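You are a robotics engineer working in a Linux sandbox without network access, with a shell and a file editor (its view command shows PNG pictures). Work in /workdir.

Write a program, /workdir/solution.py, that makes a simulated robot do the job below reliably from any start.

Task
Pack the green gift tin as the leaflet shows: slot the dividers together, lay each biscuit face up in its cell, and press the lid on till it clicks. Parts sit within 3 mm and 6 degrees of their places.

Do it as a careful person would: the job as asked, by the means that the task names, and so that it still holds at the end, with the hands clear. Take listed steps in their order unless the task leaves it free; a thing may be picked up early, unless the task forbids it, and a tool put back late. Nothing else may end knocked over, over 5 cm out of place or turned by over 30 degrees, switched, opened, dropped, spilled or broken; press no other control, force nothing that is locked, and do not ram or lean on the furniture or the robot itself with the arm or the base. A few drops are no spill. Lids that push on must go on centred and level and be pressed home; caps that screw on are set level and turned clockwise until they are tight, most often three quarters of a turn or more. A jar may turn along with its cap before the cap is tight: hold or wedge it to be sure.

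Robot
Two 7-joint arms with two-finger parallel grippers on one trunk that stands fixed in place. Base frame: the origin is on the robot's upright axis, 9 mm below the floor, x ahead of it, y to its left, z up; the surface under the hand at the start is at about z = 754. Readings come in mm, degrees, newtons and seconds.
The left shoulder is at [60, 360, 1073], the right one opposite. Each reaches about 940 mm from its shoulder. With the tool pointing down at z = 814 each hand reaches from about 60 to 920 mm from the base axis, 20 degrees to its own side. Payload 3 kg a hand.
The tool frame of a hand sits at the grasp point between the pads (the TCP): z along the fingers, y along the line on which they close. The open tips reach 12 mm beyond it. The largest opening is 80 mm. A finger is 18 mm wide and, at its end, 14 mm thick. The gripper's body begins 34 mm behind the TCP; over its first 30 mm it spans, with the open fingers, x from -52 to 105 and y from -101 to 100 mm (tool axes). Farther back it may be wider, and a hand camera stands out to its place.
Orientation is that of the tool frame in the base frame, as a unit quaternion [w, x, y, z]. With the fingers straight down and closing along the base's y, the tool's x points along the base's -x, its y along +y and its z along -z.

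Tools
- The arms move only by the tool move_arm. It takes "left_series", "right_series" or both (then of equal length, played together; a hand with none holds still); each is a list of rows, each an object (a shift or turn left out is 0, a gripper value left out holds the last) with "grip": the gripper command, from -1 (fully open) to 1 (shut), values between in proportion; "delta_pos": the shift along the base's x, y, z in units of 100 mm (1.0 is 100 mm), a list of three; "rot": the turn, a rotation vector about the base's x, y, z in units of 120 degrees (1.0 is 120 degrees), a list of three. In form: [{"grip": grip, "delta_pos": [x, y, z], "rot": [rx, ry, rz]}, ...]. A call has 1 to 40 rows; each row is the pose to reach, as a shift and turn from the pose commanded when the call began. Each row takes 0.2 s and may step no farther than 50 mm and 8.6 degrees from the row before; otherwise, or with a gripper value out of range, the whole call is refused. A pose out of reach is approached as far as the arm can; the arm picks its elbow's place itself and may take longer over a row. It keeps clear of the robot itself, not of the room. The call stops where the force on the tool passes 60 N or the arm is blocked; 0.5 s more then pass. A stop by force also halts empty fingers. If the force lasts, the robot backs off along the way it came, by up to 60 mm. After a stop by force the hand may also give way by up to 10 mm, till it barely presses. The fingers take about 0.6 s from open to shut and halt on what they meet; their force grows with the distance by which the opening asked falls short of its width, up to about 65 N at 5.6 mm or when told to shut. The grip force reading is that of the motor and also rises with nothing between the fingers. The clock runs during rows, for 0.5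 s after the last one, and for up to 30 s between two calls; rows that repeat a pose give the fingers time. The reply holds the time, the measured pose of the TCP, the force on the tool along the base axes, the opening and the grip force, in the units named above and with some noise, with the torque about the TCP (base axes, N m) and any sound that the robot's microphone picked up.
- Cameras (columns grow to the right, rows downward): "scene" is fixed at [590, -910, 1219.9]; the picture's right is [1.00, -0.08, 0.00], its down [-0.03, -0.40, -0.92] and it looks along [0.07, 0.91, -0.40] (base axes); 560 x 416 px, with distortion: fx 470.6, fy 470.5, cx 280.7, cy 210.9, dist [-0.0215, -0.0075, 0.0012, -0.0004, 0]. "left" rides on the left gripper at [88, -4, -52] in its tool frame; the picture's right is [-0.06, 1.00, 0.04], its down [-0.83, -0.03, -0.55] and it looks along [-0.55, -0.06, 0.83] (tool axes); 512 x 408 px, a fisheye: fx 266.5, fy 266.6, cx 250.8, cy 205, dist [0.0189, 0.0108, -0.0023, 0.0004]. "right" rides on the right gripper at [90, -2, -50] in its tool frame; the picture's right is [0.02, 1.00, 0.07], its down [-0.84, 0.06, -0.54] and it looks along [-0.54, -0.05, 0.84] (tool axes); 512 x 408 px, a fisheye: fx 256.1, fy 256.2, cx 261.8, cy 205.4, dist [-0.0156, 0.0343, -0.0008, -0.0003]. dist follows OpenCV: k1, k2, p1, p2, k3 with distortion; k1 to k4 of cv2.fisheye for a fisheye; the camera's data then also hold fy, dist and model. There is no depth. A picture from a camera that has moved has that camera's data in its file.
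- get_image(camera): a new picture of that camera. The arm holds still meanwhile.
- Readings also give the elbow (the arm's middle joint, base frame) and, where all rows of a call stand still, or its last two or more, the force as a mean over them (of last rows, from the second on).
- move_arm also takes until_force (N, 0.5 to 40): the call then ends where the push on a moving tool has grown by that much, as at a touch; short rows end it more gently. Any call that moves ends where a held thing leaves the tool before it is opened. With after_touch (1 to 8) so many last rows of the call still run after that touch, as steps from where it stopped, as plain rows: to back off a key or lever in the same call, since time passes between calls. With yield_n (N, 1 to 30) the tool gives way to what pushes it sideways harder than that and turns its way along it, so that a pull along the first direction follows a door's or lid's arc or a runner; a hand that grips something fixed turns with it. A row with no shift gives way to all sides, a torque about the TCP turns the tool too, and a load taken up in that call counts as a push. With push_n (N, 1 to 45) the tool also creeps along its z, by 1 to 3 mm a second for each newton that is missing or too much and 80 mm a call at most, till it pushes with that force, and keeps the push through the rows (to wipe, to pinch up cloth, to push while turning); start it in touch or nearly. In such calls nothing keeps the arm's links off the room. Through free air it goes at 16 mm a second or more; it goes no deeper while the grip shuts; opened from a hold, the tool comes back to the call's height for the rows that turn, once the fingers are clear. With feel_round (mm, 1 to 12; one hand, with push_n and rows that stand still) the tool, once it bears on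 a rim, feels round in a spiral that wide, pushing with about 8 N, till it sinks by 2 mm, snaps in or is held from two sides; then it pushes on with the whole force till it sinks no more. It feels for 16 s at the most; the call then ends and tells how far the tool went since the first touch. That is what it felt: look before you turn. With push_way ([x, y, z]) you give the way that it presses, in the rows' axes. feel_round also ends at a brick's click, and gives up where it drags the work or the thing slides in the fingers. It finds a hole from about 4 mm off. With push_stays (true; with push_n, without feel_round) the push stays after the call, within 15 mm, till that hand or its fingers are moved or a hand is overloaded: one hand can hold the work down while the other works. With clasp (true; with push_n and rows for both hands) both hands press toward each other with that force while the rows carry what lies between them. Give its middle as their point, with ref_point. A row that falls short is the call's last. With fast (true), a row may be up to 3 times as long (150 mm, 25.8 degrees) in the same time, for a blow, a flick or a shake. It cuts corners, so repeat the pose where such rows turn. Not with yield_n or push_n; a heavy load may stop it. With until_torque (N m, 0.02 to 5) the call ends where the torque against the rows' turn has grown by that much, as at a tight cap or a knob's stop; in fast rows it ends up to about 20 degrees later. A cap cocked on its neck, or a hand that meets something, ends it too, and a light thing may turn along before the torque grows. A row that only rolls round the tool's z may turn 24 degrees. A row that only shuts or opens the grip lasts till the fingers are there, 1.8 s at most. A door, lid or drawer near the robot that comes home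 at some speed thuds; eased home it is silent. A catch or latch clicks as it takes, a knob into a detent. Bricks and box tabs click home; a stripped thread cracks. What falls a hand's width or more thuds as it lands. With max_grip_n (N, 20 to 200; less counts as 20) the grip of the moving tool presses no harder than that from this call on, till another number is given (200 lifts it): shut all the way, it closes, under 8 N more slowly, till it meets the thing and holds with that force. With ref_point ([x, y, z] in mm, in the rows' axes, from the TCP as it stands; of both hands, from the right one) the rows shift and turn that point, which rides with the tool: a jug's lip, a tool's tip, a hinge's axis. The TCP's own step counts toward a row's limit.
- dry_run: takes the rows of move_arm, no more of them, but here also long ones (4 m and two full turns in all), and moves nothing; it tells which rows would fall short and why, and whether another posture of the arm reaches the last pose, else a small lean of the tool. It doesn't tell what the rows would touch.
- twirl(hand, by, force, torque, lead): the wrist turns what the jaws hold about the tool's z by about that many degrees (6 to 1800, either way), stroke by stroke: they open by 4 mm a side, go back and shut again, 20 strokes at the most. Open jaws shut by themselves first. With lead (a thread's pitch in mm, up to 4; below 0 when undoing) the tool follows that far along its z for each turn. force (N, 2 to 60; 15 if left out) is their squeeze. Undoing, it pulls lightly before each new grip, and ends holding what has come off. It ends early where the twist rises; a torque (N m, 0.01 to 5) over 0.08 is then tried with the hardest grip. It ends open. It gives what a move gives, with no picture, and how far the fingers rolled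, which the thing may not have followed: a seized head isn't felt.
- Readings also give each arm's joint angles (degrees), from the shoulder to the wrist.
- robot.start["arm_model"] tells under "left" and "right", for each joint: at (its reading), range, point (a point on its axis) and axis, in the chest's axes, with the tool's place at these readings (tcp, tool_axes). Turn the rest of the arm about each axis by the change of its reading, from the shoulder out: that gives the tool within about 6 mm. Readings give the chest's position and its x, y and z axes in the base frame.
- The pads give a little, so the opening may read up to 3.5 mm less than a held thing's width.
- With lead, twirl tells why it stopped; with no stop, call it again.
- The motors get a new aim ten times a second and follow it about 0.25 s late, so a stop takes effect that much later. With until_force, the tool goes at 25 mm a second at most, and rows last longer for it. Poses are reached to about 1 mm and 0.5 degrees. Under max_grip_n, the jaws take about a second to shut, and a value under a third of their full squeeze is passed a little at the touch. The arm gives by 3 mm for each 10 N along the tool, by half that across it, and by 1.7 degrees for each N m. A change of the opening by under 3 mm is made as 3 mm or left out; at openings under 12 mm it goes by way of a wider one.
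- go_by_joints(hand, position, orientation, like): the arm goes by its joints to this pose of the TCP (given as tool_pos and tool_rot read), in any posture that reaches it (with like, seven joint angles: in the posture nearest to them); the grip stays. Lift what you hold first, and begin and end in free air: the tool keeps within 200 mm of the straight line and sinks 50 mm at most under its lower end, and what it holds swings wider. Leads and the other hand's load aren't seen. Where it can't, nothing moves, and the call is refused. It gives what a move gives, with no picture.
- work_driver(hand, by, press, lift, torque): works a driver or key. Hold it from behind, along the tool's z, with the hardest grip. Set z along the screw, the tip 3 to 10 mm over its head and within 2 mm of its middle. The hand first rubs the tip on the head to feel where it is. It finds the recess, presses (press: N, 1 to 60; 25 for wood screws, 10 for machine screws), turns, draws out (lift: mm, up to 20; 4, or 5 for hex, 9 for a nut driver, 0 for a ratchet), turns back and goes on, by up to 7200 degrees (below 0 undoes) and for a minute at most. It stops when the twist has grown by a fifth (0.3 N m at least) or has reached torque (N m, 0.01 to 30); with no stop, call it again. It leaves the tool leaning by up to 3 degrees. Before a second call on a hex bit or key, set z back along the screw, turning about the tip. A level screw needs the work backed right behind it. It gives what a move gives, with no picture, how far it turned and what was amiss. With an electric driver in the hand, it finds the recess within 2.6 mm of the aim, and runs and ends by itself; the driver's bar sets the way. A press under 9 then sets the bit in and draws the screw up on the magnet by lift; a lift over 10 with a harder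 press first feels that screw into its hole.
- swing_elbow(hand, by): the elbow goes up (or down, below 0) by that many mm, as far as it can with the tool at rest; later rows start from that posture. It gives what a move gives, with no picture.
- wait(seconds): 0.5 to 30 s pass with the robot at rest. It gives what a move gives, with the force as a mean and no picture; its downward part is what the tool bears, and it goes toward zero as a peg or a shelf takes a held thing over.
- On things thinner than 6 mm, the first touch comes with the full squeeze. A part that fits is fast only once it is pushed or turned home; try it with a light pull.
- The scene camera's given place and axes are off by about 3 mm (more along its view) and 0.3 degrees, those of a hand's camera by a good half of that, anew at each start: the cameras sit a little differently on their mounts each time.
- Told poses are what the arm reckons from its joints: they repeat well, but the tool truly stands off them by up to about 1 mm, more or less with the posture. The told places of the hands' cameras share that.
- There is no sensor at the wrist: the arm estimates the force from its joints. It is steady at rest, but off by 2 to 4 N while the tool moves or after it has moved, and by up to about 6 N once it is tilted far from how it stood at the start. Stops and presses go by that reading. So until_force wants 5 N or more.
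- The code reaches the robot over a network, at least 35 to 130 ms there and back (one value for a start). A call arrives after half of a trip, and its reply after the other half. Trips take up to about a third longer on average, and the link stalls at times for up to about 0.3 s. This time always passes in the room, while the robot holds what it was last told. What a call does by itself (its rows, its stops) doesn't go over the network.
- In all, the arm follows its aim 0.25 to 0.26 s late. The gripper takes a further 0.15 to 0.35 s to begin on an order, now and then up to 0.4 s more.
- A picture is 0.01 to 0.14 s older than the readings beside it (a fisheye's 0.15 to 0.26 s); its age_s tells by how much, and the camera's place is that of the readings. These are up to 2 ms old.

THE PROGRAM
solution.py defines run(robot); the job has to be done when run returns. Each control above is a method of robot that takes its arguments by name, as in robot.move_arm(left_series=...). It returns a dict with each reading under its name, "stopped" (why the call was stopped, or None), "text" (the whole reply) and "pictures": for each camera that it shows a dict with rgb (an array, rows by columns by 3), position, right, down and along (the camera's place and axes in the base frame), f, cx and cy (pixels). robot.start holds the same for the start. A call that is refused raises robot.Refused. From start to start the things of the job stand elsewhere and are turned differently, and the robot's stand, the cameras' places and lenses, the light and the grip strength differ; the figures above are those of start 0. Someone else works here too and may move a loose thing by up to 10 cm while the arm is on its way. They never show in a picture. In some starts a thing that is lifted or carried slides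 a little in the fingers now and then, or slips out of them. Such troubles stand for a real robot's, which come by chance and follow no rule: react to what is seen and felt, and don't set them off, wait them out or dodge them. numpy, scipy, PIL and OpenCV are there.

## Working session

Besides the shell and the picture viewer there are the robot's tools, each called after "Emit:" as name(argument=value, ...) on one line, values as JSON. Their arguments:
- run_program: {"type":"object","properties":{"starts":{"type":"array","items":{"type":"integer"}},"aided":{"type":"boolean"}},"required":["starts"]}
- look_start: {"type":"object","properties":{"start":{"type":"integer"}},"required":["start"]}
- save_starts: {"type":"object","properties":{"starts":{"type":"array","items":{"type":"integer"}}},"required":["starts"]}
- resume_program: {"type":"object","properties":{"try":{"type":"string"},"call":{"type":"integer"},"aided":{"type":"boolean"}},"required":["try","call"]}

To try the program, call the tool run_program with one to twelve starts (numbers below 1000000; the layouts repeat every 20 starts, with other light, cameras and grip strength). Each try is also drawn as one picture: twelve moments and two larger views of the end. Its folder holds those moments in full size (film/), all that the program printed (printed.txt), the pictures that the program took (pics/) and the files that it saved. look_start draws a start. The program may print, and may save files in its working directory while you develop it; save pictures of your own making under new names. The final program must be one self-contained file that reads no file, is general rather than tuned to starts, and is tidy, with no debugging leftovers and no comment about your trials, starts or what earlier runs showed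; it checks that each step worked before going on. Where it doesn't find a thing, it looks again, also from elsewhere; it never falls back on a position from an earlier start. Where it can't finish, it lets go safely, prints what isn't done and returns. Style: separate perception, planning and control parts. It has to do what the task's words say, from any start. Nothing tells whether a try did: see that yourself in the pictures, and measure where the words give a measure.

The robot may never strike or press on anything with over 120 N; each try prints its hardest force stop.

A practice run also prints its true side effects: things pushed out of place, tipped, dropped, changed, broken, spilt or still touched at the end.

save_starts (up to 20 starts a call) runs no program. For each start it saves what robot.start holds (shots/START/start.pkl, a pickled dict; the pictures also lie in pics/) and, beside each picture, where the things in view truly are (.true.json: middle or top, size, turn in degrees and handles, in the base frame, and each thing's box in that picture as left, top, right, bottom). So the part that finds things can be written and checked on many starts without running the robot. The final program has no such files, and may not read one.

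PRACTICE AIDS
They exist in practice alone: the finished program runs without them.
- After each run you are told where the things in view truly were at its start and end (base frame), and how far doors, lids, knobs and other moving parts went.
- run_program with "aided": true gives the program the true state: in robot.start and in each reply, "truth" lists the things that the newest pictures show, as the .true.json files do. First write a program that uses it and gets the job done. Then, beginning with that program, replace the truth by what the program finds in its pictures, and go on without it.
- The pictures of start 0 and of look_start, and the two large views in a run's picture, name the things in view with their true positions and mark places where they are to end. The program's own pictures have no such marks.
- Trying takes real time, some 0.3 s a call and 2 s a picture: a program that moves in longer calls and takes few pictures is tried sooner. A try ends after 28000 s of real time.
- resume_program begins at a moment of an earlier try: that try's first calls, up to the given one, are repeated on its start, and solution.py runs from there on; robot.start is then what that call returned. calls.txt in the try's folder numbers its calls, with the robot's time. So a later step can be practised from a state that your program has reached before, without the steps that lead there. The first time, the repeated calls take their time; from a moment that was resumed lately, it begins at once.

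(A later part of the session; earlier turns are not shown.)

Emit:
run_program(starts=[100,101,102,103,104,105,107,108,109,110], aided=true)

```text
start 100: the program ran to its end; ended at 426 s after 320 calls; force stops 0; side effects: none; picture: runs/012_start100/film.png
truly, at the start (base frame, mm): green gift tin middle [783.0, 23.0, 774.0], turned -88.0 degrees; card divider middle [614.0, 252.0, 775.0], turned 103.0 degrees; card divider middle [646.0, 259.0, 775.0], turned 103.0 degrees; card divider middle [679.0, 267.0, 775.0], turned 103.0 degrees; card divider middle [711.0, 274.0, 775.0], turned 103.0 degrees; chocolate sandwich biscuit middle [641.0, -197.0, 766.0], turned 61.0 degrees; chocolate sandwich biscuit middle [638.0, -264.0, 766.0], turned -69.0 degrees; chocolate sandwich biscuit middle [714.0, -372.0, 766.0], turned 116.0 degrees; chocolate sandwich biscuit middle [813.0, -310.0, 766.0], turned 54.0 degrees; apricot sandwich biscuit middle [634.0, -359.0, 766.0], turned 69.0 degrees; apricot sandwich biscuit middle [723.0, -189.0, 766.0], turned 69.0 degrees; apricot sandwich biscuit middle [701.0, -294.0, 766.0], turned -163.0 degrees; apricot sandwich biscuit middle [826.0, -386.0, 766.0], turned -161.0 degrees; raspberry sandwich biscuit middle [816.0, -182.0, 766.0], turned -39.0 degrees; gift tin lid middle [844.0, 407.0, 783.0], turned 151.0 degrees; small baking tray middle [724.0, -285.0, 760.0], turned -90.0 degrees
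truly, at the end (base frame, mm): green gift tin middle [734.0, 35.0, 774.0], turned -88.0 degrees; gift tin lid middle [734.0, 35.0, 802.0], turned 92.0 degrees; divider board middle [768.0, 288.0, 761.0], turned -77.0 degrees; gift tin leaflet middle [1069.0, -35.0, 883.0], turned -78.0 degrees; small baking tray middle [724.0, -285.0, 760.0], turned -90.0 degrees

start 101: the program ran to its end; ended at 392 s after 295 calls; force stops 0; side effects: linzer raspberry broken; picture: runs/012_start101/film.png
truly, at the start (base frame, mm): green gift tin middle [636.0, -17.0, 759.0], turned -159.0 degrees; card divider middle [487.0, 231.0, 760.0], turned 93.0 degrees; card divider middle [518.0, 232.0, 760.0], turned 93.0 degrees; card divider middle [549.0, 234.0, 760.0], turned 93.0 degrees; card divider middle [580.0, 235.0, 760.0], turned 93.0 degrees; chocolate sandwich biscuit middle [531.0, -271.0, 751.0], turned -85.0 degrees; chocolate sandwich biscuit middle [564.0, -320.0, 751.0], turned 46.0 degrees; chocolate sandwich biscuit middle [657.0, -439.0, 751.0], turned 155.0 degrees; chocolate sandwich biscuit middle [705.0, -318.0, 751.0], turned -138.0 degrees; apricot sandwich biscuit middle [550.0, -422.0, 751.0], turned 74.0 degrees; apricot sandwich biscuit middle [723.0, -417.0, 751.0], turned 160.0 degrees; apricot sandwich biscuit middle [615.0, -341.0, 751.0], turned 23.0 degrees; apricot sandwich biscuit middle [713.0, -236.0, 751.0], turned 29.0 degrees; raspberry sandwich biscuit middle [615.0, -240.0, 751.0], turned -102.0 degrees; gift tin lid middle [705.0, 241.0, 770.0], turned 93.0 degrees; small baking tray middle [638.0, -324.0, 746.0], turned -80.0 degrees
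truly, at the end (base frame, mm): green gift tin middle [636.0, -15.0, 759.0], turned -160.0 degrees; card divider middle [608.0, -25.0, 759.0], turned 111.0 degrees; chocolate sandwich biscuit middle [558.0, 19.0, 751.0], turned -64.0 degrees; raspberry sandwich biscuit middle [-8036.0, 23308.0, -59998.0], turned -88.0 degrees; gift tin lid middle [640.0, -33.0, 795.0], turned 117.0 degrees; divider board middle [636.0, 238.0, 747.0], turned -87.0 degrees; small baking tray middle [638.0, -324.0, 746.0], turned -80.0 degrees; gift tin leaflet middle [992.0, -79.0, 879.0], turned -96.0 degrees

start 102: the program ran to its end; ended at 448 s after 314 calls; force stops 0; side effects: none; picture: runs/012_start102/film.png
truly, at the start (base frame, mm): green gift tin middle [608.0, 166.0, 763.0], turned -36.0 degrees; card divider middle [482.0, 454.0, 764.0], turned 89.0 degrees; card divider middle [515.0, 453.0, 764.0], turned 89.0 degrees; card divider middle [548.0, 452.0, 764.0], turned 89.0 degrees; card divider middle [581.0, 451.0, 764.0], turned 89.0 degrees; chocolate sandwich biscuit middle [506.0, -91.0, 755.0], turned 104.0 degrees; chocolate sandwich biscuit middle [494.0, -200.0, 755.0], turned -70.0 degrees; chocolate sandwich biscuit middle [596.0, -264.0, 755.0], turned 155.0 degrees; chocolate sandwich biscuit middle [707.0, -231.0, 755.0], turned 145.0 degrees; apricot sandwich biscuit middle [516.0, -257.0, 755.0], turned 82.0 degrees; apricot sandwich biscuit middle [608.0, -140.0, 755.0], turned 135.0 degrees; apricot sandwich biscuit middle [616.0, -207.0, 755.0], turned -52.0 degrees; apricot sandwich biscuit middle [671.0, -285.0, 755.0], turned -73.0 degrees; raspberry sandwich biscuit middle [703.0, -148.0, 755.0], turned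 -72.0 degrees; gift tin lid middle [781.0, 520.0, 771.0], turned -125.0 degrees; divider board middle [640.0, 450.0, 750.0], turned -91.0 degrees
truly, at the end (base frame, mm): green gift tin middle [604.0, 168.0, 763.0], turned -36.0 degrees; gift tin lid middle [604.0, 168.0, 791.0], turned -127.0 degrees; divider board middle [640.0, 450.0, 750.0], turned -91.0 degrees; gift tin leaflet middle [948.0, 90.0, 882.0], turned -94.0 degrees; small baking tray middle [607.0, -203.0, 749.0], turned -96.0 degrees; green towel middle [782.0, -473.0, 769.0], its own corners [[819.0, -433.0, 747.0], [677.0, -513.0, 771.0], [803.0, -415.0, 745.0], [929.0, -452.0, 748.0]], 16% lying open

start 103: the program ran to its end; ended at 405 s after 312 calls; force stops 0; side effects: none; picture: runs/012_start103/film.png
truly, at the start (base frame, mm): green gift tin middle [664.0, -46.0, 772.0], turned 29.0 degrees; card divider middle [535.0, 230.0, 773.0], turned 103.0 degrees; card divider middle [567.0, 237.0, 773.0], turned 103.0 degrees; card divider middle [600.0, 245.0, 773.0], turned 103.0 degrees; card divider middle [632.0, 252.0, 773.0], turned 103.0 degrees; chocolate sandwich biscuit middle [564.0, -243.0, 764.0], turned -26.0 degrees; chocolate sandwich biscuit middle [539.0, -306.0, 764.0], turned 117.0 degrees; chocolate sandwich biscuit middle [608.0, -432.0, 764.0], turned 171.0 degrees; chocolate sandwich biscuit middle [678.0, -338.0, 764.0], turned 104.0 degrees; apricot sandwich biscuit middle [497.0, -395.0, 763.0], turned -179.0 degrees; apricot sandwich biscuit middle [643.0, -255.0, 763.0], turned 174.0 degrees; apricot sandwich biscuit middle [604.0, -353.0, 763.0], turned 100.0 degrees; apricot sandwich biscuit middle [679.0, -447.0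, 763.0], turned 94.0 degrees; raspberry sandwich biscuit middle [709.0, -282.0, 763.0], turned -153.0 degrees; gift tin lid middle [815.0, 361.0, 780.0], turned -50.0 degrees; small baking tray middle [615.0, -336.0, 758.0], turned -98.0 degrees
truly, at the end (base frame, mm): green gift tin middle [663.0, -51.0, 772.0], turned 30.0 degrees; gift tin lid middle [663.0, -51.0, 800.0], turned -60.0 degrees; small baking tray middle [615.0, -336.0, 758.0], turned -98.0 degrees; gift tin leaflet middle [986.0, -109.0, 875.0], turned -84.0 degrees; divider board middle [690.0, 265.0, 759.0], turned -77.0 degrees

start 104: the program ran to its end; ended at 422 s after 286 calls; force stops 0; side effects: none; picture: runs/012_start104/film.png
truly, at the start (base frame, mm): green gift tin middle [758.0, 178.0, 762.0], turned 26.0 degrees; card divider middle [568.0, 475.0, 763.0], turned 94.0 degrees; card divider middle [602.0, 478.0, 763.0], turned 94.0 degrees; card divider middle [637.0, 480.0, 763.0], turned 94.0 degrees; card divider middle [671.0, 483.0, 763.0], turned 94.0 degrees; chocolate sandwich biscuit middle [666.0, -89.0, 753.0], turned 24.0 degrees; chocolate sandwich biscuit middle [715.0, -136.0, 753.0], turned -87.0 degrees; chocolate sandwich biscuit middle [810.0, -191.0, 753.0], turned -66.0 degrees; chocolate sandwich biscuit middle [864.0, -110.0, 753.0], turned 16.0 degrees; apricot sandwich biscuit middle [707.0, -229.0, 753.0], turned -150.0 degrees; apricot sandwich biscuit middle [846.0, 9.0, 753.0], turned 87.0 degrees; apricot sandwich biscuit middle [790.0, -105.0, 753.0], turned -54.0 degrees; apricot sandwich biscuit middle [910.0, -157.0, 753.0], turned 3.0 degrees; raspberry sandwich biscuit middle [744.0, -64.0, 753.0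], turned 116.0 degrees; gift tin lid middle [819.0, 586.0, 773.0], turned -7.0 degrees; small baking tray middle [784.0, -125.0, 747.0], turned -69.0 degrees
truly, at the end (base frame, mm): green gift tin middle [754.0, 179.0, 762.0], turned 26.0 degrees; chocolate sandwich biscuit middle [864.0, -110.0, 753.0], turned 16.0 degrees; apricot sandwich biscuit middle [910.0, -157.0, 753.0], turned 3.0 degrees; gift tin lid middle [754.0, 179.0, 792.0], turned -64.0 degrees; gift tin leaflet middle [1072.0, 168.0, 871.0], turned -84.0 degrees; small baking tray middle [784.0, -125.0, 747.0], turned -69.0 degrees; divider board middle [733.0, 488.0, 749.0], turned -86.0 degrees

start 105: the program crashed; ended at 146 s after 125 calls; force stops 0; side effects: tin divider is still touched; picture: runs/012_start105/film.png
truly, at the start (base frame, mm): green gift tin middle [780.0, -52.0, 762.0], turned 83.0 degrees; card divider middle [613.0, 234.0, 763.0], turned -84.0 degrees; card divider middle [648.0, 238.0, 763.0], turned 96.0 degrees; card divider middle [683.0, 242.0, 763.0], turned 96.0 degrees; card divider middle [717.0, 246.0, 763.0], turned 96.0 degrees; chocolate sandwich biscuit middle [677.0, -332.0, 753.0], turned -128.0 degrees; chocolate sandwich biscuit middle [582.0, -415.0, 753.0], turned -21.0 degrees; chocolate sandwich biscuit middle [650.0, -519.0, 753.0], turned 124.0 degrees; chocolate sandwich biscuit middle [790.0, -333.0, 753.0], turned -167.0 degrees; apricot sandwich biscuit middle [574.0, -494.0, 752.0], turned 165.0 degrees; apricot sandwich biscuit middle [617.0, -349.0, 752.0], turned 140.0 degrees; apricot sandwich biscuit middle [667.0, -446.0, 752.0], turned -124.0 degrees; apricot sandwich biscuit middle [760.0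, -512.0, 752.0], turned -108.0 degrees; raspberry sandwich biscuit middle [749.0, -443.0, 752.0], turned -101.0 degrees; gift tin lid middle [904.0, 331.0, 772.0], turned 154.0 degrees; small baking tray middle [683.0, -432.0, 746.0], turned -97.0 degrees
truly, at the end (base frame, mm): green gift tin middle [699.0, -31.0, 762.0], turned 83.0 degrees; card divider middle [694.0, -66.0, 804.0], turned -7.0 degrees; card divider middle [648.0, 238.0, 763.0], turned 96.0 degrees; card divider middle [683.0, 242.0, 763.0], turned 96.0 degrees; card divider middle [717.0, 246.0, 763.0], turned 96.0 degrees; chocolate sandwich biscuit middle [677.0, -332.0, 753.0], turned -128.0 degrees; chocolate sandwich biscuit middle [582.0, -415.0, 753.0], turned -21.0 degrees; chocolate sandwich biscuit middle [650.0, -519.0, 753.0], turned 124.0 degrees; chocolate sandwich biscuit middle [790.0, -333.0, 753.0], turned -167.0 degrees; apricot sandwich biscuit middle [574.0, -494.0, 752.0], turned 165.0 degrees; apricot sandwich biscuit middle [617.0, -349.0, 752.0], turned 140.0 degrees; apricot sandwich biscuit middle [667.0, -446.0, 752.0], turned -124.0 degrees; apricot sandwich biscuit middle [760.0, -512.0, 752.0], turned -108.0 degrees; raspberry sandwich biscuit middle [749.0, -443.0, 752.0], turned -101.0 degrees; gift tin lid middle [904.0, 331.0, 772.0], turned 154.0 degrees; gift tin leaflet middle [1022.0, -137.0, 879.0], turned -92.0 degrees
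Traceback (most recent call last):
  File "solution.py", line 397, in run
    try: _run(REC)
         ~~~~^^^^^
  File "solution.py", line 324, in run
    low=L.press(seat(),done,22,3.5); note('pressed',low.p-seat().p,' '.join(pr),L.sounds)
  File "solution.py", line 257, in press
    self._send([(t * (lowest.p - aim.p), t * rotvec_of(lowest.R @ aim.R.T)) for t in (0.25, 0.5, 0.75, 1.0)])
    ~~~~~~~~~~^^^^^^^^^^^^^^^^^^^^^^^^^^^^^^^^^^^^^^^^^^^^^^^^^^^^^^^^^^^^^^^^^^^^^^^^^^^^^^^^^^^^^^^^^^^^^^^
  File "solution.py", line 214, in _send
    self._read(self.robot.move_arm(**{self.side + "_series": rows}, **options))
               ~~~~~~~~~~~~~~~~~~~^^^^^^^^^^^^^^^^^^^^^^^^^^^^^^^^^^^^^^^^^^^^
  File "solution.py", line 392, in call
    r = f(**kw); s.log.append((n, kw, r, '<'.join(names) + ':' + str(globals().get('TAG', '')))); return r
Refused: row 1 steps farther than a row can; nothing moved

start 107: the program ran to its end; ended at 429 s after 307 calls; force stops 0; side effects: none; picture: runs/012_start107/film.png
truly, at the start (base frame, mm): green gift tin middle [558.0, 169.0, 769.0], turned 0.0 degrees; card divider middle [404.0, 444.0, 770.0], turned 106.0 degrees; card divider middle [435.0, 452.0, 770.0], turned 105.0 degrees; card divider middle [466.0, 460.0, 770.0], turned 105.0 degrees; card divider middle [496.0, 469.0, 770.0], turned 105.0 degrees; chocolate sandwich biscuit middle [502.0, -92.0, 762.0], turned -115.0 degrees; chocolate sandwich biscuit middle [502.0, -153.0, 762.0], turned -42.0 degrees; chocolate sandwich biscuit middle [631.0, -225.0, 762.0], turned 10.0 degrees; chocolate sandwich biscuit middle [599.0, -147.0, 762.0], turned 11.0 degrees; apricot sandwich biscuit middle [530.0, -269.0, 761.0], turned -71.0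 degrees; apricot sandwich biscuit middle [599.0, -42.0, 761.0], turned 1.0 degrees; apricot sandwich biscuit middle [690.0, -147.0, 761.0], turned 18.0 degrees; apricot sandwich biscuit middle [709.0, -56.0, 761.0], turned -46.0 degrees; raspberry sandwich biscuit middle [701.0, -215.0, 761.0], turned 149.0 degrees; gift tin lid middle [622.0, 486.0, 781.0], turned 106.0 degrees; divider board middle [551.0, 484.0, 757.0], turned -75.0 degrees
truly, at the end (base frame, mm): green gift tin middle [557.0, 168.0, 769.0], turned 1.0 degrees; gift tin lid middle [557.0, 168.0, 797.0], turned 91.0 degrees; gift tin leaflet middle [901.0, 173.0, 885.0], turned -84.0 degrees; divider board middle [552.0, 484.0, 757.0], turned -75.0 degrees; small baking tray middle [617.0, -145.0, 756.0], turned -82.0 degrees

start 108: the program ran to its end; ended at 121 s after 87 calls; force stops 0; side effects: none; picture: runs/012_start108/film.png
truly, at the start (base frame, mm): green gift tin middle [674.0, 2.0, 761.0], turned -165.0 degrees; card divider middle [463.0, 302.0, 762.0], turned 100.0 degrees; card divider middle [495.0, 308.0, 762.0], turned 100.0 degrees; card divider middle [526.0, 313.0, 762.0], turned 100.0 degrees; card divider middle [557.0, 318.0, 762.0], turned 100.0 degrees; chocolate sandwich biscuit middle [517.0, -213.0, 754.0], turned -165.0 degrees; chocolate sandwich biscuit middle [549.0, -318.0, 754.0], turned -107.0 degrees; chocolate sandwich biscuit middle [662.0, -360.0, 754.0], turned 113.0 degrees; chocolate sandwich biscuit middle [735.0, -293.0, 754.0], turned -25.0 degrees; apricot sandwich biscuit middle [546.0, -374.0, 753.0], turned 98.0 degrees; apricot sandwich biscuit middle [627.0, -227.0, 753.0], turned -168.0 degrees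; apricot sandwich biscuit middle [643.0, -291.0, 753.0], turned 108.0 degrees; apricot sandwich biscuit middle [724.0, -210.0, 753.0], turned 167.0 degrees; raspberry sandwich biscuit middle [734.0, -382.0, 753.0], turned -57.0 degrees; gift tin lid middle [719.0, 442.0, 769.0], turned -87.0 degrees; small baking tray middle [637.0, -284.0, 748.0], turned -82.0 degrees
truly, at the end (base frame, mm): green gift tin middle [674.0, 1.0, 761.0], turned -165.0 degrees; card divider middle [683.0, -28.0, 761.0], turned -165.0 degrees; card divider middle [667.0, 31.0, 761.0], turned -165.0 degrees; card divider middle [526.0, 313.0, 762.0], turned 100.0 degrees; card divider middle [557.0, 318.0, 762.0], turned 100.0 degrees; chocolate sandwich biscuit middle [517.0, -213.0, 754.0], turned -165.0 degrees; chocolate sandwich biscuit middle [549.0, -318.0, 754.0], turned -107.0 degrees; chocolate sandwich biscuit middle [662.0, -360.0, 754.0], turned 113.0 degrees; chocolate sandwich biscuit middle [735.0, -293.0, 754.0], turned -25.0 degrees; apricot sandwich biscuit middle [546.0, -374.0, 753.0], turned 98.0 degrees; apricot sandwich biscuit middle [627.0, -227.0, 753.0], turned -168.0 degrees; apricot sandwich biscuit middle [643.0, -291.0, 753.0], turned 108.0 degrees; apricot sandwich biscuit middle [724.0, -210.0, 753.0], turned 167.0 degrees; raspberry sandwich biscuit middle [734.0, -382.0, 753.0], turned -57.0 degrees; gift tin lid middle [719.0, 442.0, 769.0], turned -87.0 degrees; gift tin leaflet middle [926.0, -15.0, 865.0], turned -98.0 degrees

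start 109: the program ran to its end; ended at 434 s after 298 calls; force stops 0; side effects: none; picture: runs/012_start109/film.png
truly, at the start (base frame, mm): green gift tin middle [718.0, 81.0, 773.0], turned 120.0 degrees; card divider middle [452.0, 329.0, 774.0], turned -80.0 degrees; card divider middle [482.0, 334.0, 774.0], turned 100.0 degrees; card divider middle [513.0, 339.0, 774.0], turned 100.0 degrees; card divider middle [543.0, 344.0, 774.0], turned 100.0 degrees; chocolate sandwich biscuit middle [679.0, -233.0, 766.0], turned 41.0 degrees; chocolate sandwich biscuit middle [653.0, -173.0, 766.0], turned 152.0 degrees; chocolate sandwich biscuit middle [751.0, -316.0, 766.0], turned -68.0 degrees; chocolate sandwich biscuit middle [735.0, -228.0, 766.0], turned -70.0 degrees; apricot sandwich biscuit middle [551.0, -228.0, 765.0], turned 25.0 degrees; apricot sandwich biscuit middle [562.0, -342.0, 765.0], turned -43.0 degrees; apricot sandwich biscuit middle [764.0, -149.0, 765.0], turned -4.0 degrees; apricot sandwich biscuit middle [564.0, -168.0, 765.0], turned 36.0 degrees; raspberry sandwich biscuit middle [640.0, -316.0, 765.0], turned -117.0 degrees; gift tin lid middle [660.0, 359.0, 784.0], turned -172.0 degrees; small baking tray middle [662.0, -240.0, 760.0], turned -96.0 degrees
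truly, at the end (base frame, mm): green gift tin middle [722.0, 77.0, 773.0], turned 121.0 degrees; gift tin lid middle [722.0, 77.0, 799.0], turned 121.0 degrees; gift tin leaflet middle [975.0, 45.0, 880.0], turned -99.0 degrees; divider board middle [598.0, 354.0, 761.0], turned -80.0 degrees; small baking tray middle [664.0, -235.0, 760.0], turned -96.0 degrees

start 110: the program ran to its end; ended at 160 s after 123 calls; force stops 0; side effects: none; picture: runs/012_start110/film.png
truly, at the start (base frame, mm): green gift tin middle [760.0, 107.0, 757.0], turned 86.0 degrees; card divider middle [518.0, 370.0, 758.0], turned 87.0 degrees; card divider middle [551.0, 369.0, 758.0], turned 87.0 degrees; card divider middle [584.0, 367.0, 758.0], turned 87.0 degrees; card divider middle [618.0, 365.0, 758.0], turned 87.0 degrees; chocolate sandwich biscuit middle [597.0, -176.0, 749.0], turned -118.0 degrees; chocolate sandwich biscuit middle [574.0, -292.0, 749.0], turned -16.0 degrees; chocolate sandwich biscuit middle [688.0, -388.0, 749.0], turned 45.0 degrees; chocolate sandwich biscuit middle [797.0, -275.0, 749.0], turned 154.0 degrees; apricot sandwich biscuit middle [570.0, -360.0, 749.0], turned -45.0 degrees; apricot sandwich biscuit middle [696.0, -201.0, 749.0], turned -83.0 degrees; apricot sandwich biscuit middle [681.0, -267.0, 749.0], turned 103.0 degrees; apricot sandwich biscuit middle [790.0, -377.0, 749.0], turned -101.0 degrees; raspberry sandwich biscuit middle [775.0, -166.0, 749.0], turned 146.0 degrees; gift tin lid middle [783.0, 423.0, 768.0], turned -33.0 degrees; divider board middle [677.0, 362.0, 744.0], turned -93.0 degrees
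truly, at the end (base frame, mm): green gift tin middle [760.0, 106.0, 757.0], turned 85.0 degrees; card divider middle [757.0, 74.0, 758.0], turned 175.0 degrees; card divider middle [763.0, 137.0, 757.0], turned 175.0 degrees; card divider middle [728.0, 108.0, 757.0], turned 85.0 degrees; card divider middle [617.0, 365.0, 758.0], turned 87.0 degrees; chocolate sandwich biscuit middle [597.0, -176.0, 749.0], turned -118.0 degrees; chocolate sandwich biscuit middle [574.0, -292.0, 749.0], turned -16.0 degrees; chocolate sandwich biscuit middle [688.0, -388.0, 749.0], turned 45.0 degrees; chocolate sandwich biscuit middle [797.0, -275.0, 749.0], turned 154.0 degrees; apricot sandwich biscuit middle [570.0, -360.0, 749.0], turned -45.0 degrees; apricot sandwich biscuit middle [696.0, -201.0, 749.0], turned -83.0 degrees; apricot sandwich biscuit middle [681.0, -267.0, 749.0], turned 103.0 degrees; apricot sandwich biscuit middle [790.0, -377.0, 749.0], turned -101.0 degrees; raspberry sandwich biscuit middle [775.0, -166.0, 749.0], turned 146.0 degrees; gift tin lid middle [782.0, 423.0, 768.0], turned -33.0 degrees; divider board middle [676.0, 362.0, 744.0], turned -93.0 degrees
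```

```bash
cd /workdir && ls . src dev runs | head -100 && cat src/a_head.py src/c_reach.py src/e_arm.py
```

```text
.:
dev
pics
runs
shots
solution.py
src
start0
view

dev:
aided.py
base.py
calls.py
cam.py
ex1.py
ex2.py
ex3.py
ex4.py
give.py
m1.py
montage.py
rec.py
sheet.py
truth.py

runs:
002_start1
003_start0
004_start0
005_start7
007_start6
008_start6
009_start18
009_start6
010_start6
011_start6
012_start100
012_start101
012_start102
012_start103
012_start104
012_start105
012_start107
012_start108
012_start109
012_start110

src:
a_head.py
c_reach.py
e_arm.py
"""Pack the gift tin: slot the dividers in, lay the biscuits in their cells, press the lid on.

Lengths are in mm and angles in degrees, in the robot's base frame. The sizes of the parts are
those of a set of scale 1; the scale of the set on the table is measured from its tin.
"""
from dataclasses import dataclass, replace

import cv2
import numpy as np
from scipy import ndimage
from scipy.optimize import least_squares
from scipy.spatial.transform import Rotation

# The set.
TIN_HALF, TIN_HEIGHT, TIN_FLOOR = 96.0, 40.0, 3.6
CELL_PITCH = 64.0
CARD_HALF, CARD_HEIGHT, CARD_THICKNESS = 93.0, 32.0, 2.5
RACK_PITCH, RACK_TOP = 33.0, 37.2
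BISCUIT_RADIUS, BISCUIT_HEIGHT, TRAY_FLOOR = 22.6, 15.3, 4.0
LID_HALF, LID_SKIRT, KNOB_HEIGHT, KNOB_RADIUS = 100.5, 12.0, 24.0, 11.7

# The gripper, in its tool frame.
TIP, FINGER_HALF_WIDTH, FINGER_THICKNESS, WIDE_OPEN = 12.0, 9.0, 14.0, 80.0

UP = np.array([0.0, 0.0, 1.0])
FINGERS_DOWN = np.diag([-1.0, 1.0, -1.0])


class Trouble(Exception):
    """A step can't be finished."""


# ---------------------------------------------------------------------------------------------
# Geometry
# ---------------------------------------------------------------------------------------------

def wrap(angle, period=360.0, around=0.0):
    return (angle - around + period / 2) % period - period / 2 + around


def turn(rotvec):
    return Rotation.from_rotvec(rotvec, degrees=True).as_matrix()


def rotvec_of(matrix):
    return Rotation.from_matrix(matrix).as_rotvec(degrees=True)


def about_z(angle):
    return turn(np.multiply.outer(angle, UP))


def heading(angle):
    angle = np.radians(angle)
    return np.stack([np.cos(angle), np.sin(angle), np.zeros_like(angle)], -1)


def bearing(vector):
    return np.degrees(np.arctan2(vector[..., 1], vector[..., 0]))


def length(vector):
    return np.linalg.norm(vector, axis=-1)


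def flat_distance(a, b):
    return length((np.asarray(a) - b)[..., :2])


def at_height(point, z):
    return np.array([point[0], point[1], z], float)


@dataclass
class Pose:
    """A frame, or a stack of frames: origin p, axes in the columns of R."""
    p: np.ndarray
    R: np.ndarray

    def __mul__(self, other):
        return Pose(self.p + self.R @ other.p, self.R @ other.R)

    def inverse(self):
        return Pose(-self.R.T @ self.p, self.R.T)

    def apply(self, points):
        return np.asarray(points, float) @ np.swapaxes(self.R, -1, -2) + self.p[..., None, :]

    def moved(self, shift):
        return Pose(self.p + shift, self.R)

    def raised(self, height):
        return self.moved(height * UP)

    @property
    def yaw(self):
        return bearing(self.R[..., :, 1]) - 90.0

    @property
    def lean(self):
        return np.degrees(np.arccos(min(1.0, abs(self.R[2, 2]))))


def hand_pose(tips, yaw, tilt=0.0):
    """The hand with its fingertips at a point. Its camera faces yaw; tilt above 0 lowers the camera."""
    R = about_z(yaw) @ turn([0.0, -tilt, 0.0]) @ FINGERS_DOWN
    return Pose(np.asarray(tips, float) - TIP * R[..., :, 2], R)


# ---------------------------------------------------------------------------------------------
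# Planning
# ---------------------------------------------------------------------------------------------

class Reach:
    """What an arm can reach and how it gives under load, from the robot's own arm model."""

    def __init__(self, start, side):
        model = start["arm_model"][side]
        shoulder, elbow, wrist = np.array(model["point"])[[1, 3, 5]]
        hand = np.array(model["tcp"]) - wrist
        along = hand @ model["axis"][6]
        self.shoulder = np.array(start["chest position"]) + shoulder
        self.span = length(elbow - shoulder) + length(wrist - elbow)
        self.hand_length, self.hand_offset = abs(along), np.sqrt(hand @ hand - along ** 2)
        low, high = sorted(-np.sign(along) * np.array(model["range"][6]))
        self.twist_middle, self.twist_range = (low + high) / 2, (high - low) / 2

    def slack(self, pose):
        """How far the arm is from being fully stretched."""
        along = pose.R[..., :, 2]
        flange = pose.p - self.hand_length * along - self.shoulder
        axial = np.sum(flange * along, -1)
        radial = np.sqrt(np.maximum(np.sum(flange ** 2, -1) - axial ** 2, 0.0))
        return self.span - np.hypot(axial, radial - self.hand_offset)

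    def twist(self, pose):
        """The wrist's turn from the posture with the camera on the shoulder's side."""
        home = np.einsum("...i,...ij->...j", self.shoulder - pose.p, pose.R)
        return wrap(bearing(home), around=self.twist_middle)

    def yaw(self, pose):
        """The hand's yaw, counted the way round that the wrist can go."""
        return wrap(pose.yaw, around=self.twist(pose) + bearing(pose.p - self.shoulder))

    def cost(self, pose):
        """0 for a comfortable pose, more near the arm's limits, infinite beyond them."""
        slack, twist = self.slack(pose), self.twist(pose)
        spare = self.twist_range - np.abs(twist - self.twist_middle)
        cost = (np.maximum(0.0, 25.0 - slack) ** 2 / 25.0 + np.maximum(0.0, 30.0 - spare) / 3.0
                + np.abs(twist) / 60.0)
        return np.where((slack > 2.0) & (spare > 10.0), cost, np.inf)

    def drawn_in(self, pose, slack):
        """The pose, shifted toward the shoulder as far as it takes to leave that much slack."""
        for _ in range(6):
            lack = slack - self.slack(pose)
            if lack > 0:
                pose = pose.moved(lack * heading(bearing(self.shoulder - pose.p)))
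        return pose

    def give(self, pose):
        """Shift and turn of the tool for each mm that an upward force lifts it off its aim."""
        arm = pose.p - self.shoulder
        outward, radius = heading(bearing(arm)), length(arm[:2])
        return UP - 0.65 * arm[2] / radius * outward, np.degrees(1.1 / radius) * np.cross(outward, UP)

    def path(self, start, goal, step):
        """Poses from start to goal, at most step apart, that ease in and out and stay in reach."""
        spin = self.yaw(goal) - self.yaw(start)
        swing = rotvec_of(about_z(-spin) @ goal.R @ start.R.T)
        slack = min(self.slack(start), self.slack(goal), 15.0) - 1.0
        count = int(np.ceil(1.3 * max(length(goal.p - start.p) / step, (abs(spin) + length(swing)) / 8.0, 0.1)))
        while True:
            shares = np.arange(1, count + 1) / count
            shares -= 0.3 * np.sin(2 * np.pi * shares) / (2 * np.pi)
            poses = [self.drawn_in(Pose(start.p + t * (goal.p - start.p),
                                        about_z(t * spin) @ turn(t * swing) @ start.R), slack) for t in shares]
            if length(np.diff([start.p] + [pose.p for pose in poses], axis=0)).max() < 48.0:
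                return poses
            count += 2


# ---------------------------------------------------------------------------------------------
# Control
# ---------------------------------------------------------------------------------------------

class Arm:
    """One arm: its readings, and moves given as poses in the base frame."""

    def __init__(self, robot, side):
        self.robot, self.side = robot, side
        self.reach = Reach(robot.start, side)
        self.sounds = []
        self._read(robot.start)

    def _read(self, reply):
        w, x, y, z = reply[self.side + "_tool_rot"]
        self.pose = Pose(np.array(reply[self.side + "_tool_pos"], float), Rotation.from_quat([x, y, z, w]).as_matrix())
        self.force = np.array(reply[self.side + "_wrist_force"], float)
        self.torque = np.array(reply[self.side + "_torque"], float)
        self.opening = reply[self.side + "_grip_width"]
        self.angles = reply[self.side + "_joint angles"]
        self.stopped = reply["stopped"]
        if reply.get("heard"):
            self.sounds.append(str(reply["heard"]))

    def _send(self, steps, opening=None, **options):
        """One call of move_arm; a step is a shift and a rotation vector."""
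        rows = [{"delta_pos": [float(v) / 100 for v in shift], "rot": [float(v) / 120 for v in spin]}
                for shift, spin in steps]
        if opening is not None:
            for row in rows:
                row["grip"] = float(np.clip(1 - 2 * opening / WIDE_OPEN, -1, 1))
        self._read(self.robot.move_arm(**{self.side + "_series": rows}, **options))

    def move(self, *goals, step=40.0, **options):
        """Go through the goals. False if something stopped the arm."""
        poses = []
        for start, goal in zip((self.pose,) + goals, goals):
            poses += self.reach.path(start, goal, step)
        for first in range(0, len(poses), 40):
            here = self.pose
            self._send([(pose.p - here.p, rotvec_of(pose.R @ here.R.T)) for pose in poses[first:first + 40]], **options)
            if self.stopped:
                return False
        return True

    def settle(self, goal, within=0.45):
        """Take out what is left of the error after a move in free air."""
        for _ in range(4):
            shift, spin = goal.p - self.pose.p, rotvec_of(goal.R @ self.pose.R.T)
            if length(shift * [1, 1, 0.5]) < within and length(spin) < within:
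                break
            gain = 0.6 if length(shift) < 2.0 else 1.0
            self._send([(t * gain * shift, t * gain * spin) for t in (0.33, 0.67, 1.0, 1.0)])

    def set_opening(self, opening, **options):
        self._send([(np.zeros(3), np.zeros(3))] * 3, opening, **options)

    def press(self, line, done, limit, step=1.5):
        """Push straight down along the upright through line until done(force), or up to a force.

        The arm gives sideways as well as upward, so its aim is led off the line to make up for that.
        """
        aim, rest = self.pose, self.force[2]
        for _ in range(80):
            shift, spin = self.reach.give(line)
            z = aim.p[2] - step
            sag = max(0.0, self.pose.p[2] - z - step / 2)
            goal = Pose(at_height(line.p - sag * shift, z), turn(-sag * spin) @ line.R)
            self._send([(goal.p - aim.p, rotvec_of(goal.R @ aim.R.T))])
            aim = self.pose if self.stopped else goal
            force = self.force[2] - rest
            if self.stopped or force > limit or done(force):
                break
        lowest = self.pose
        self._send([(t * (lowest.p - aim.p), t * rotvec_of(lowest.R @ aim.R.T)) for t in (0.25, 0.5, 0.75, 1.0)])
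        return lowest
```

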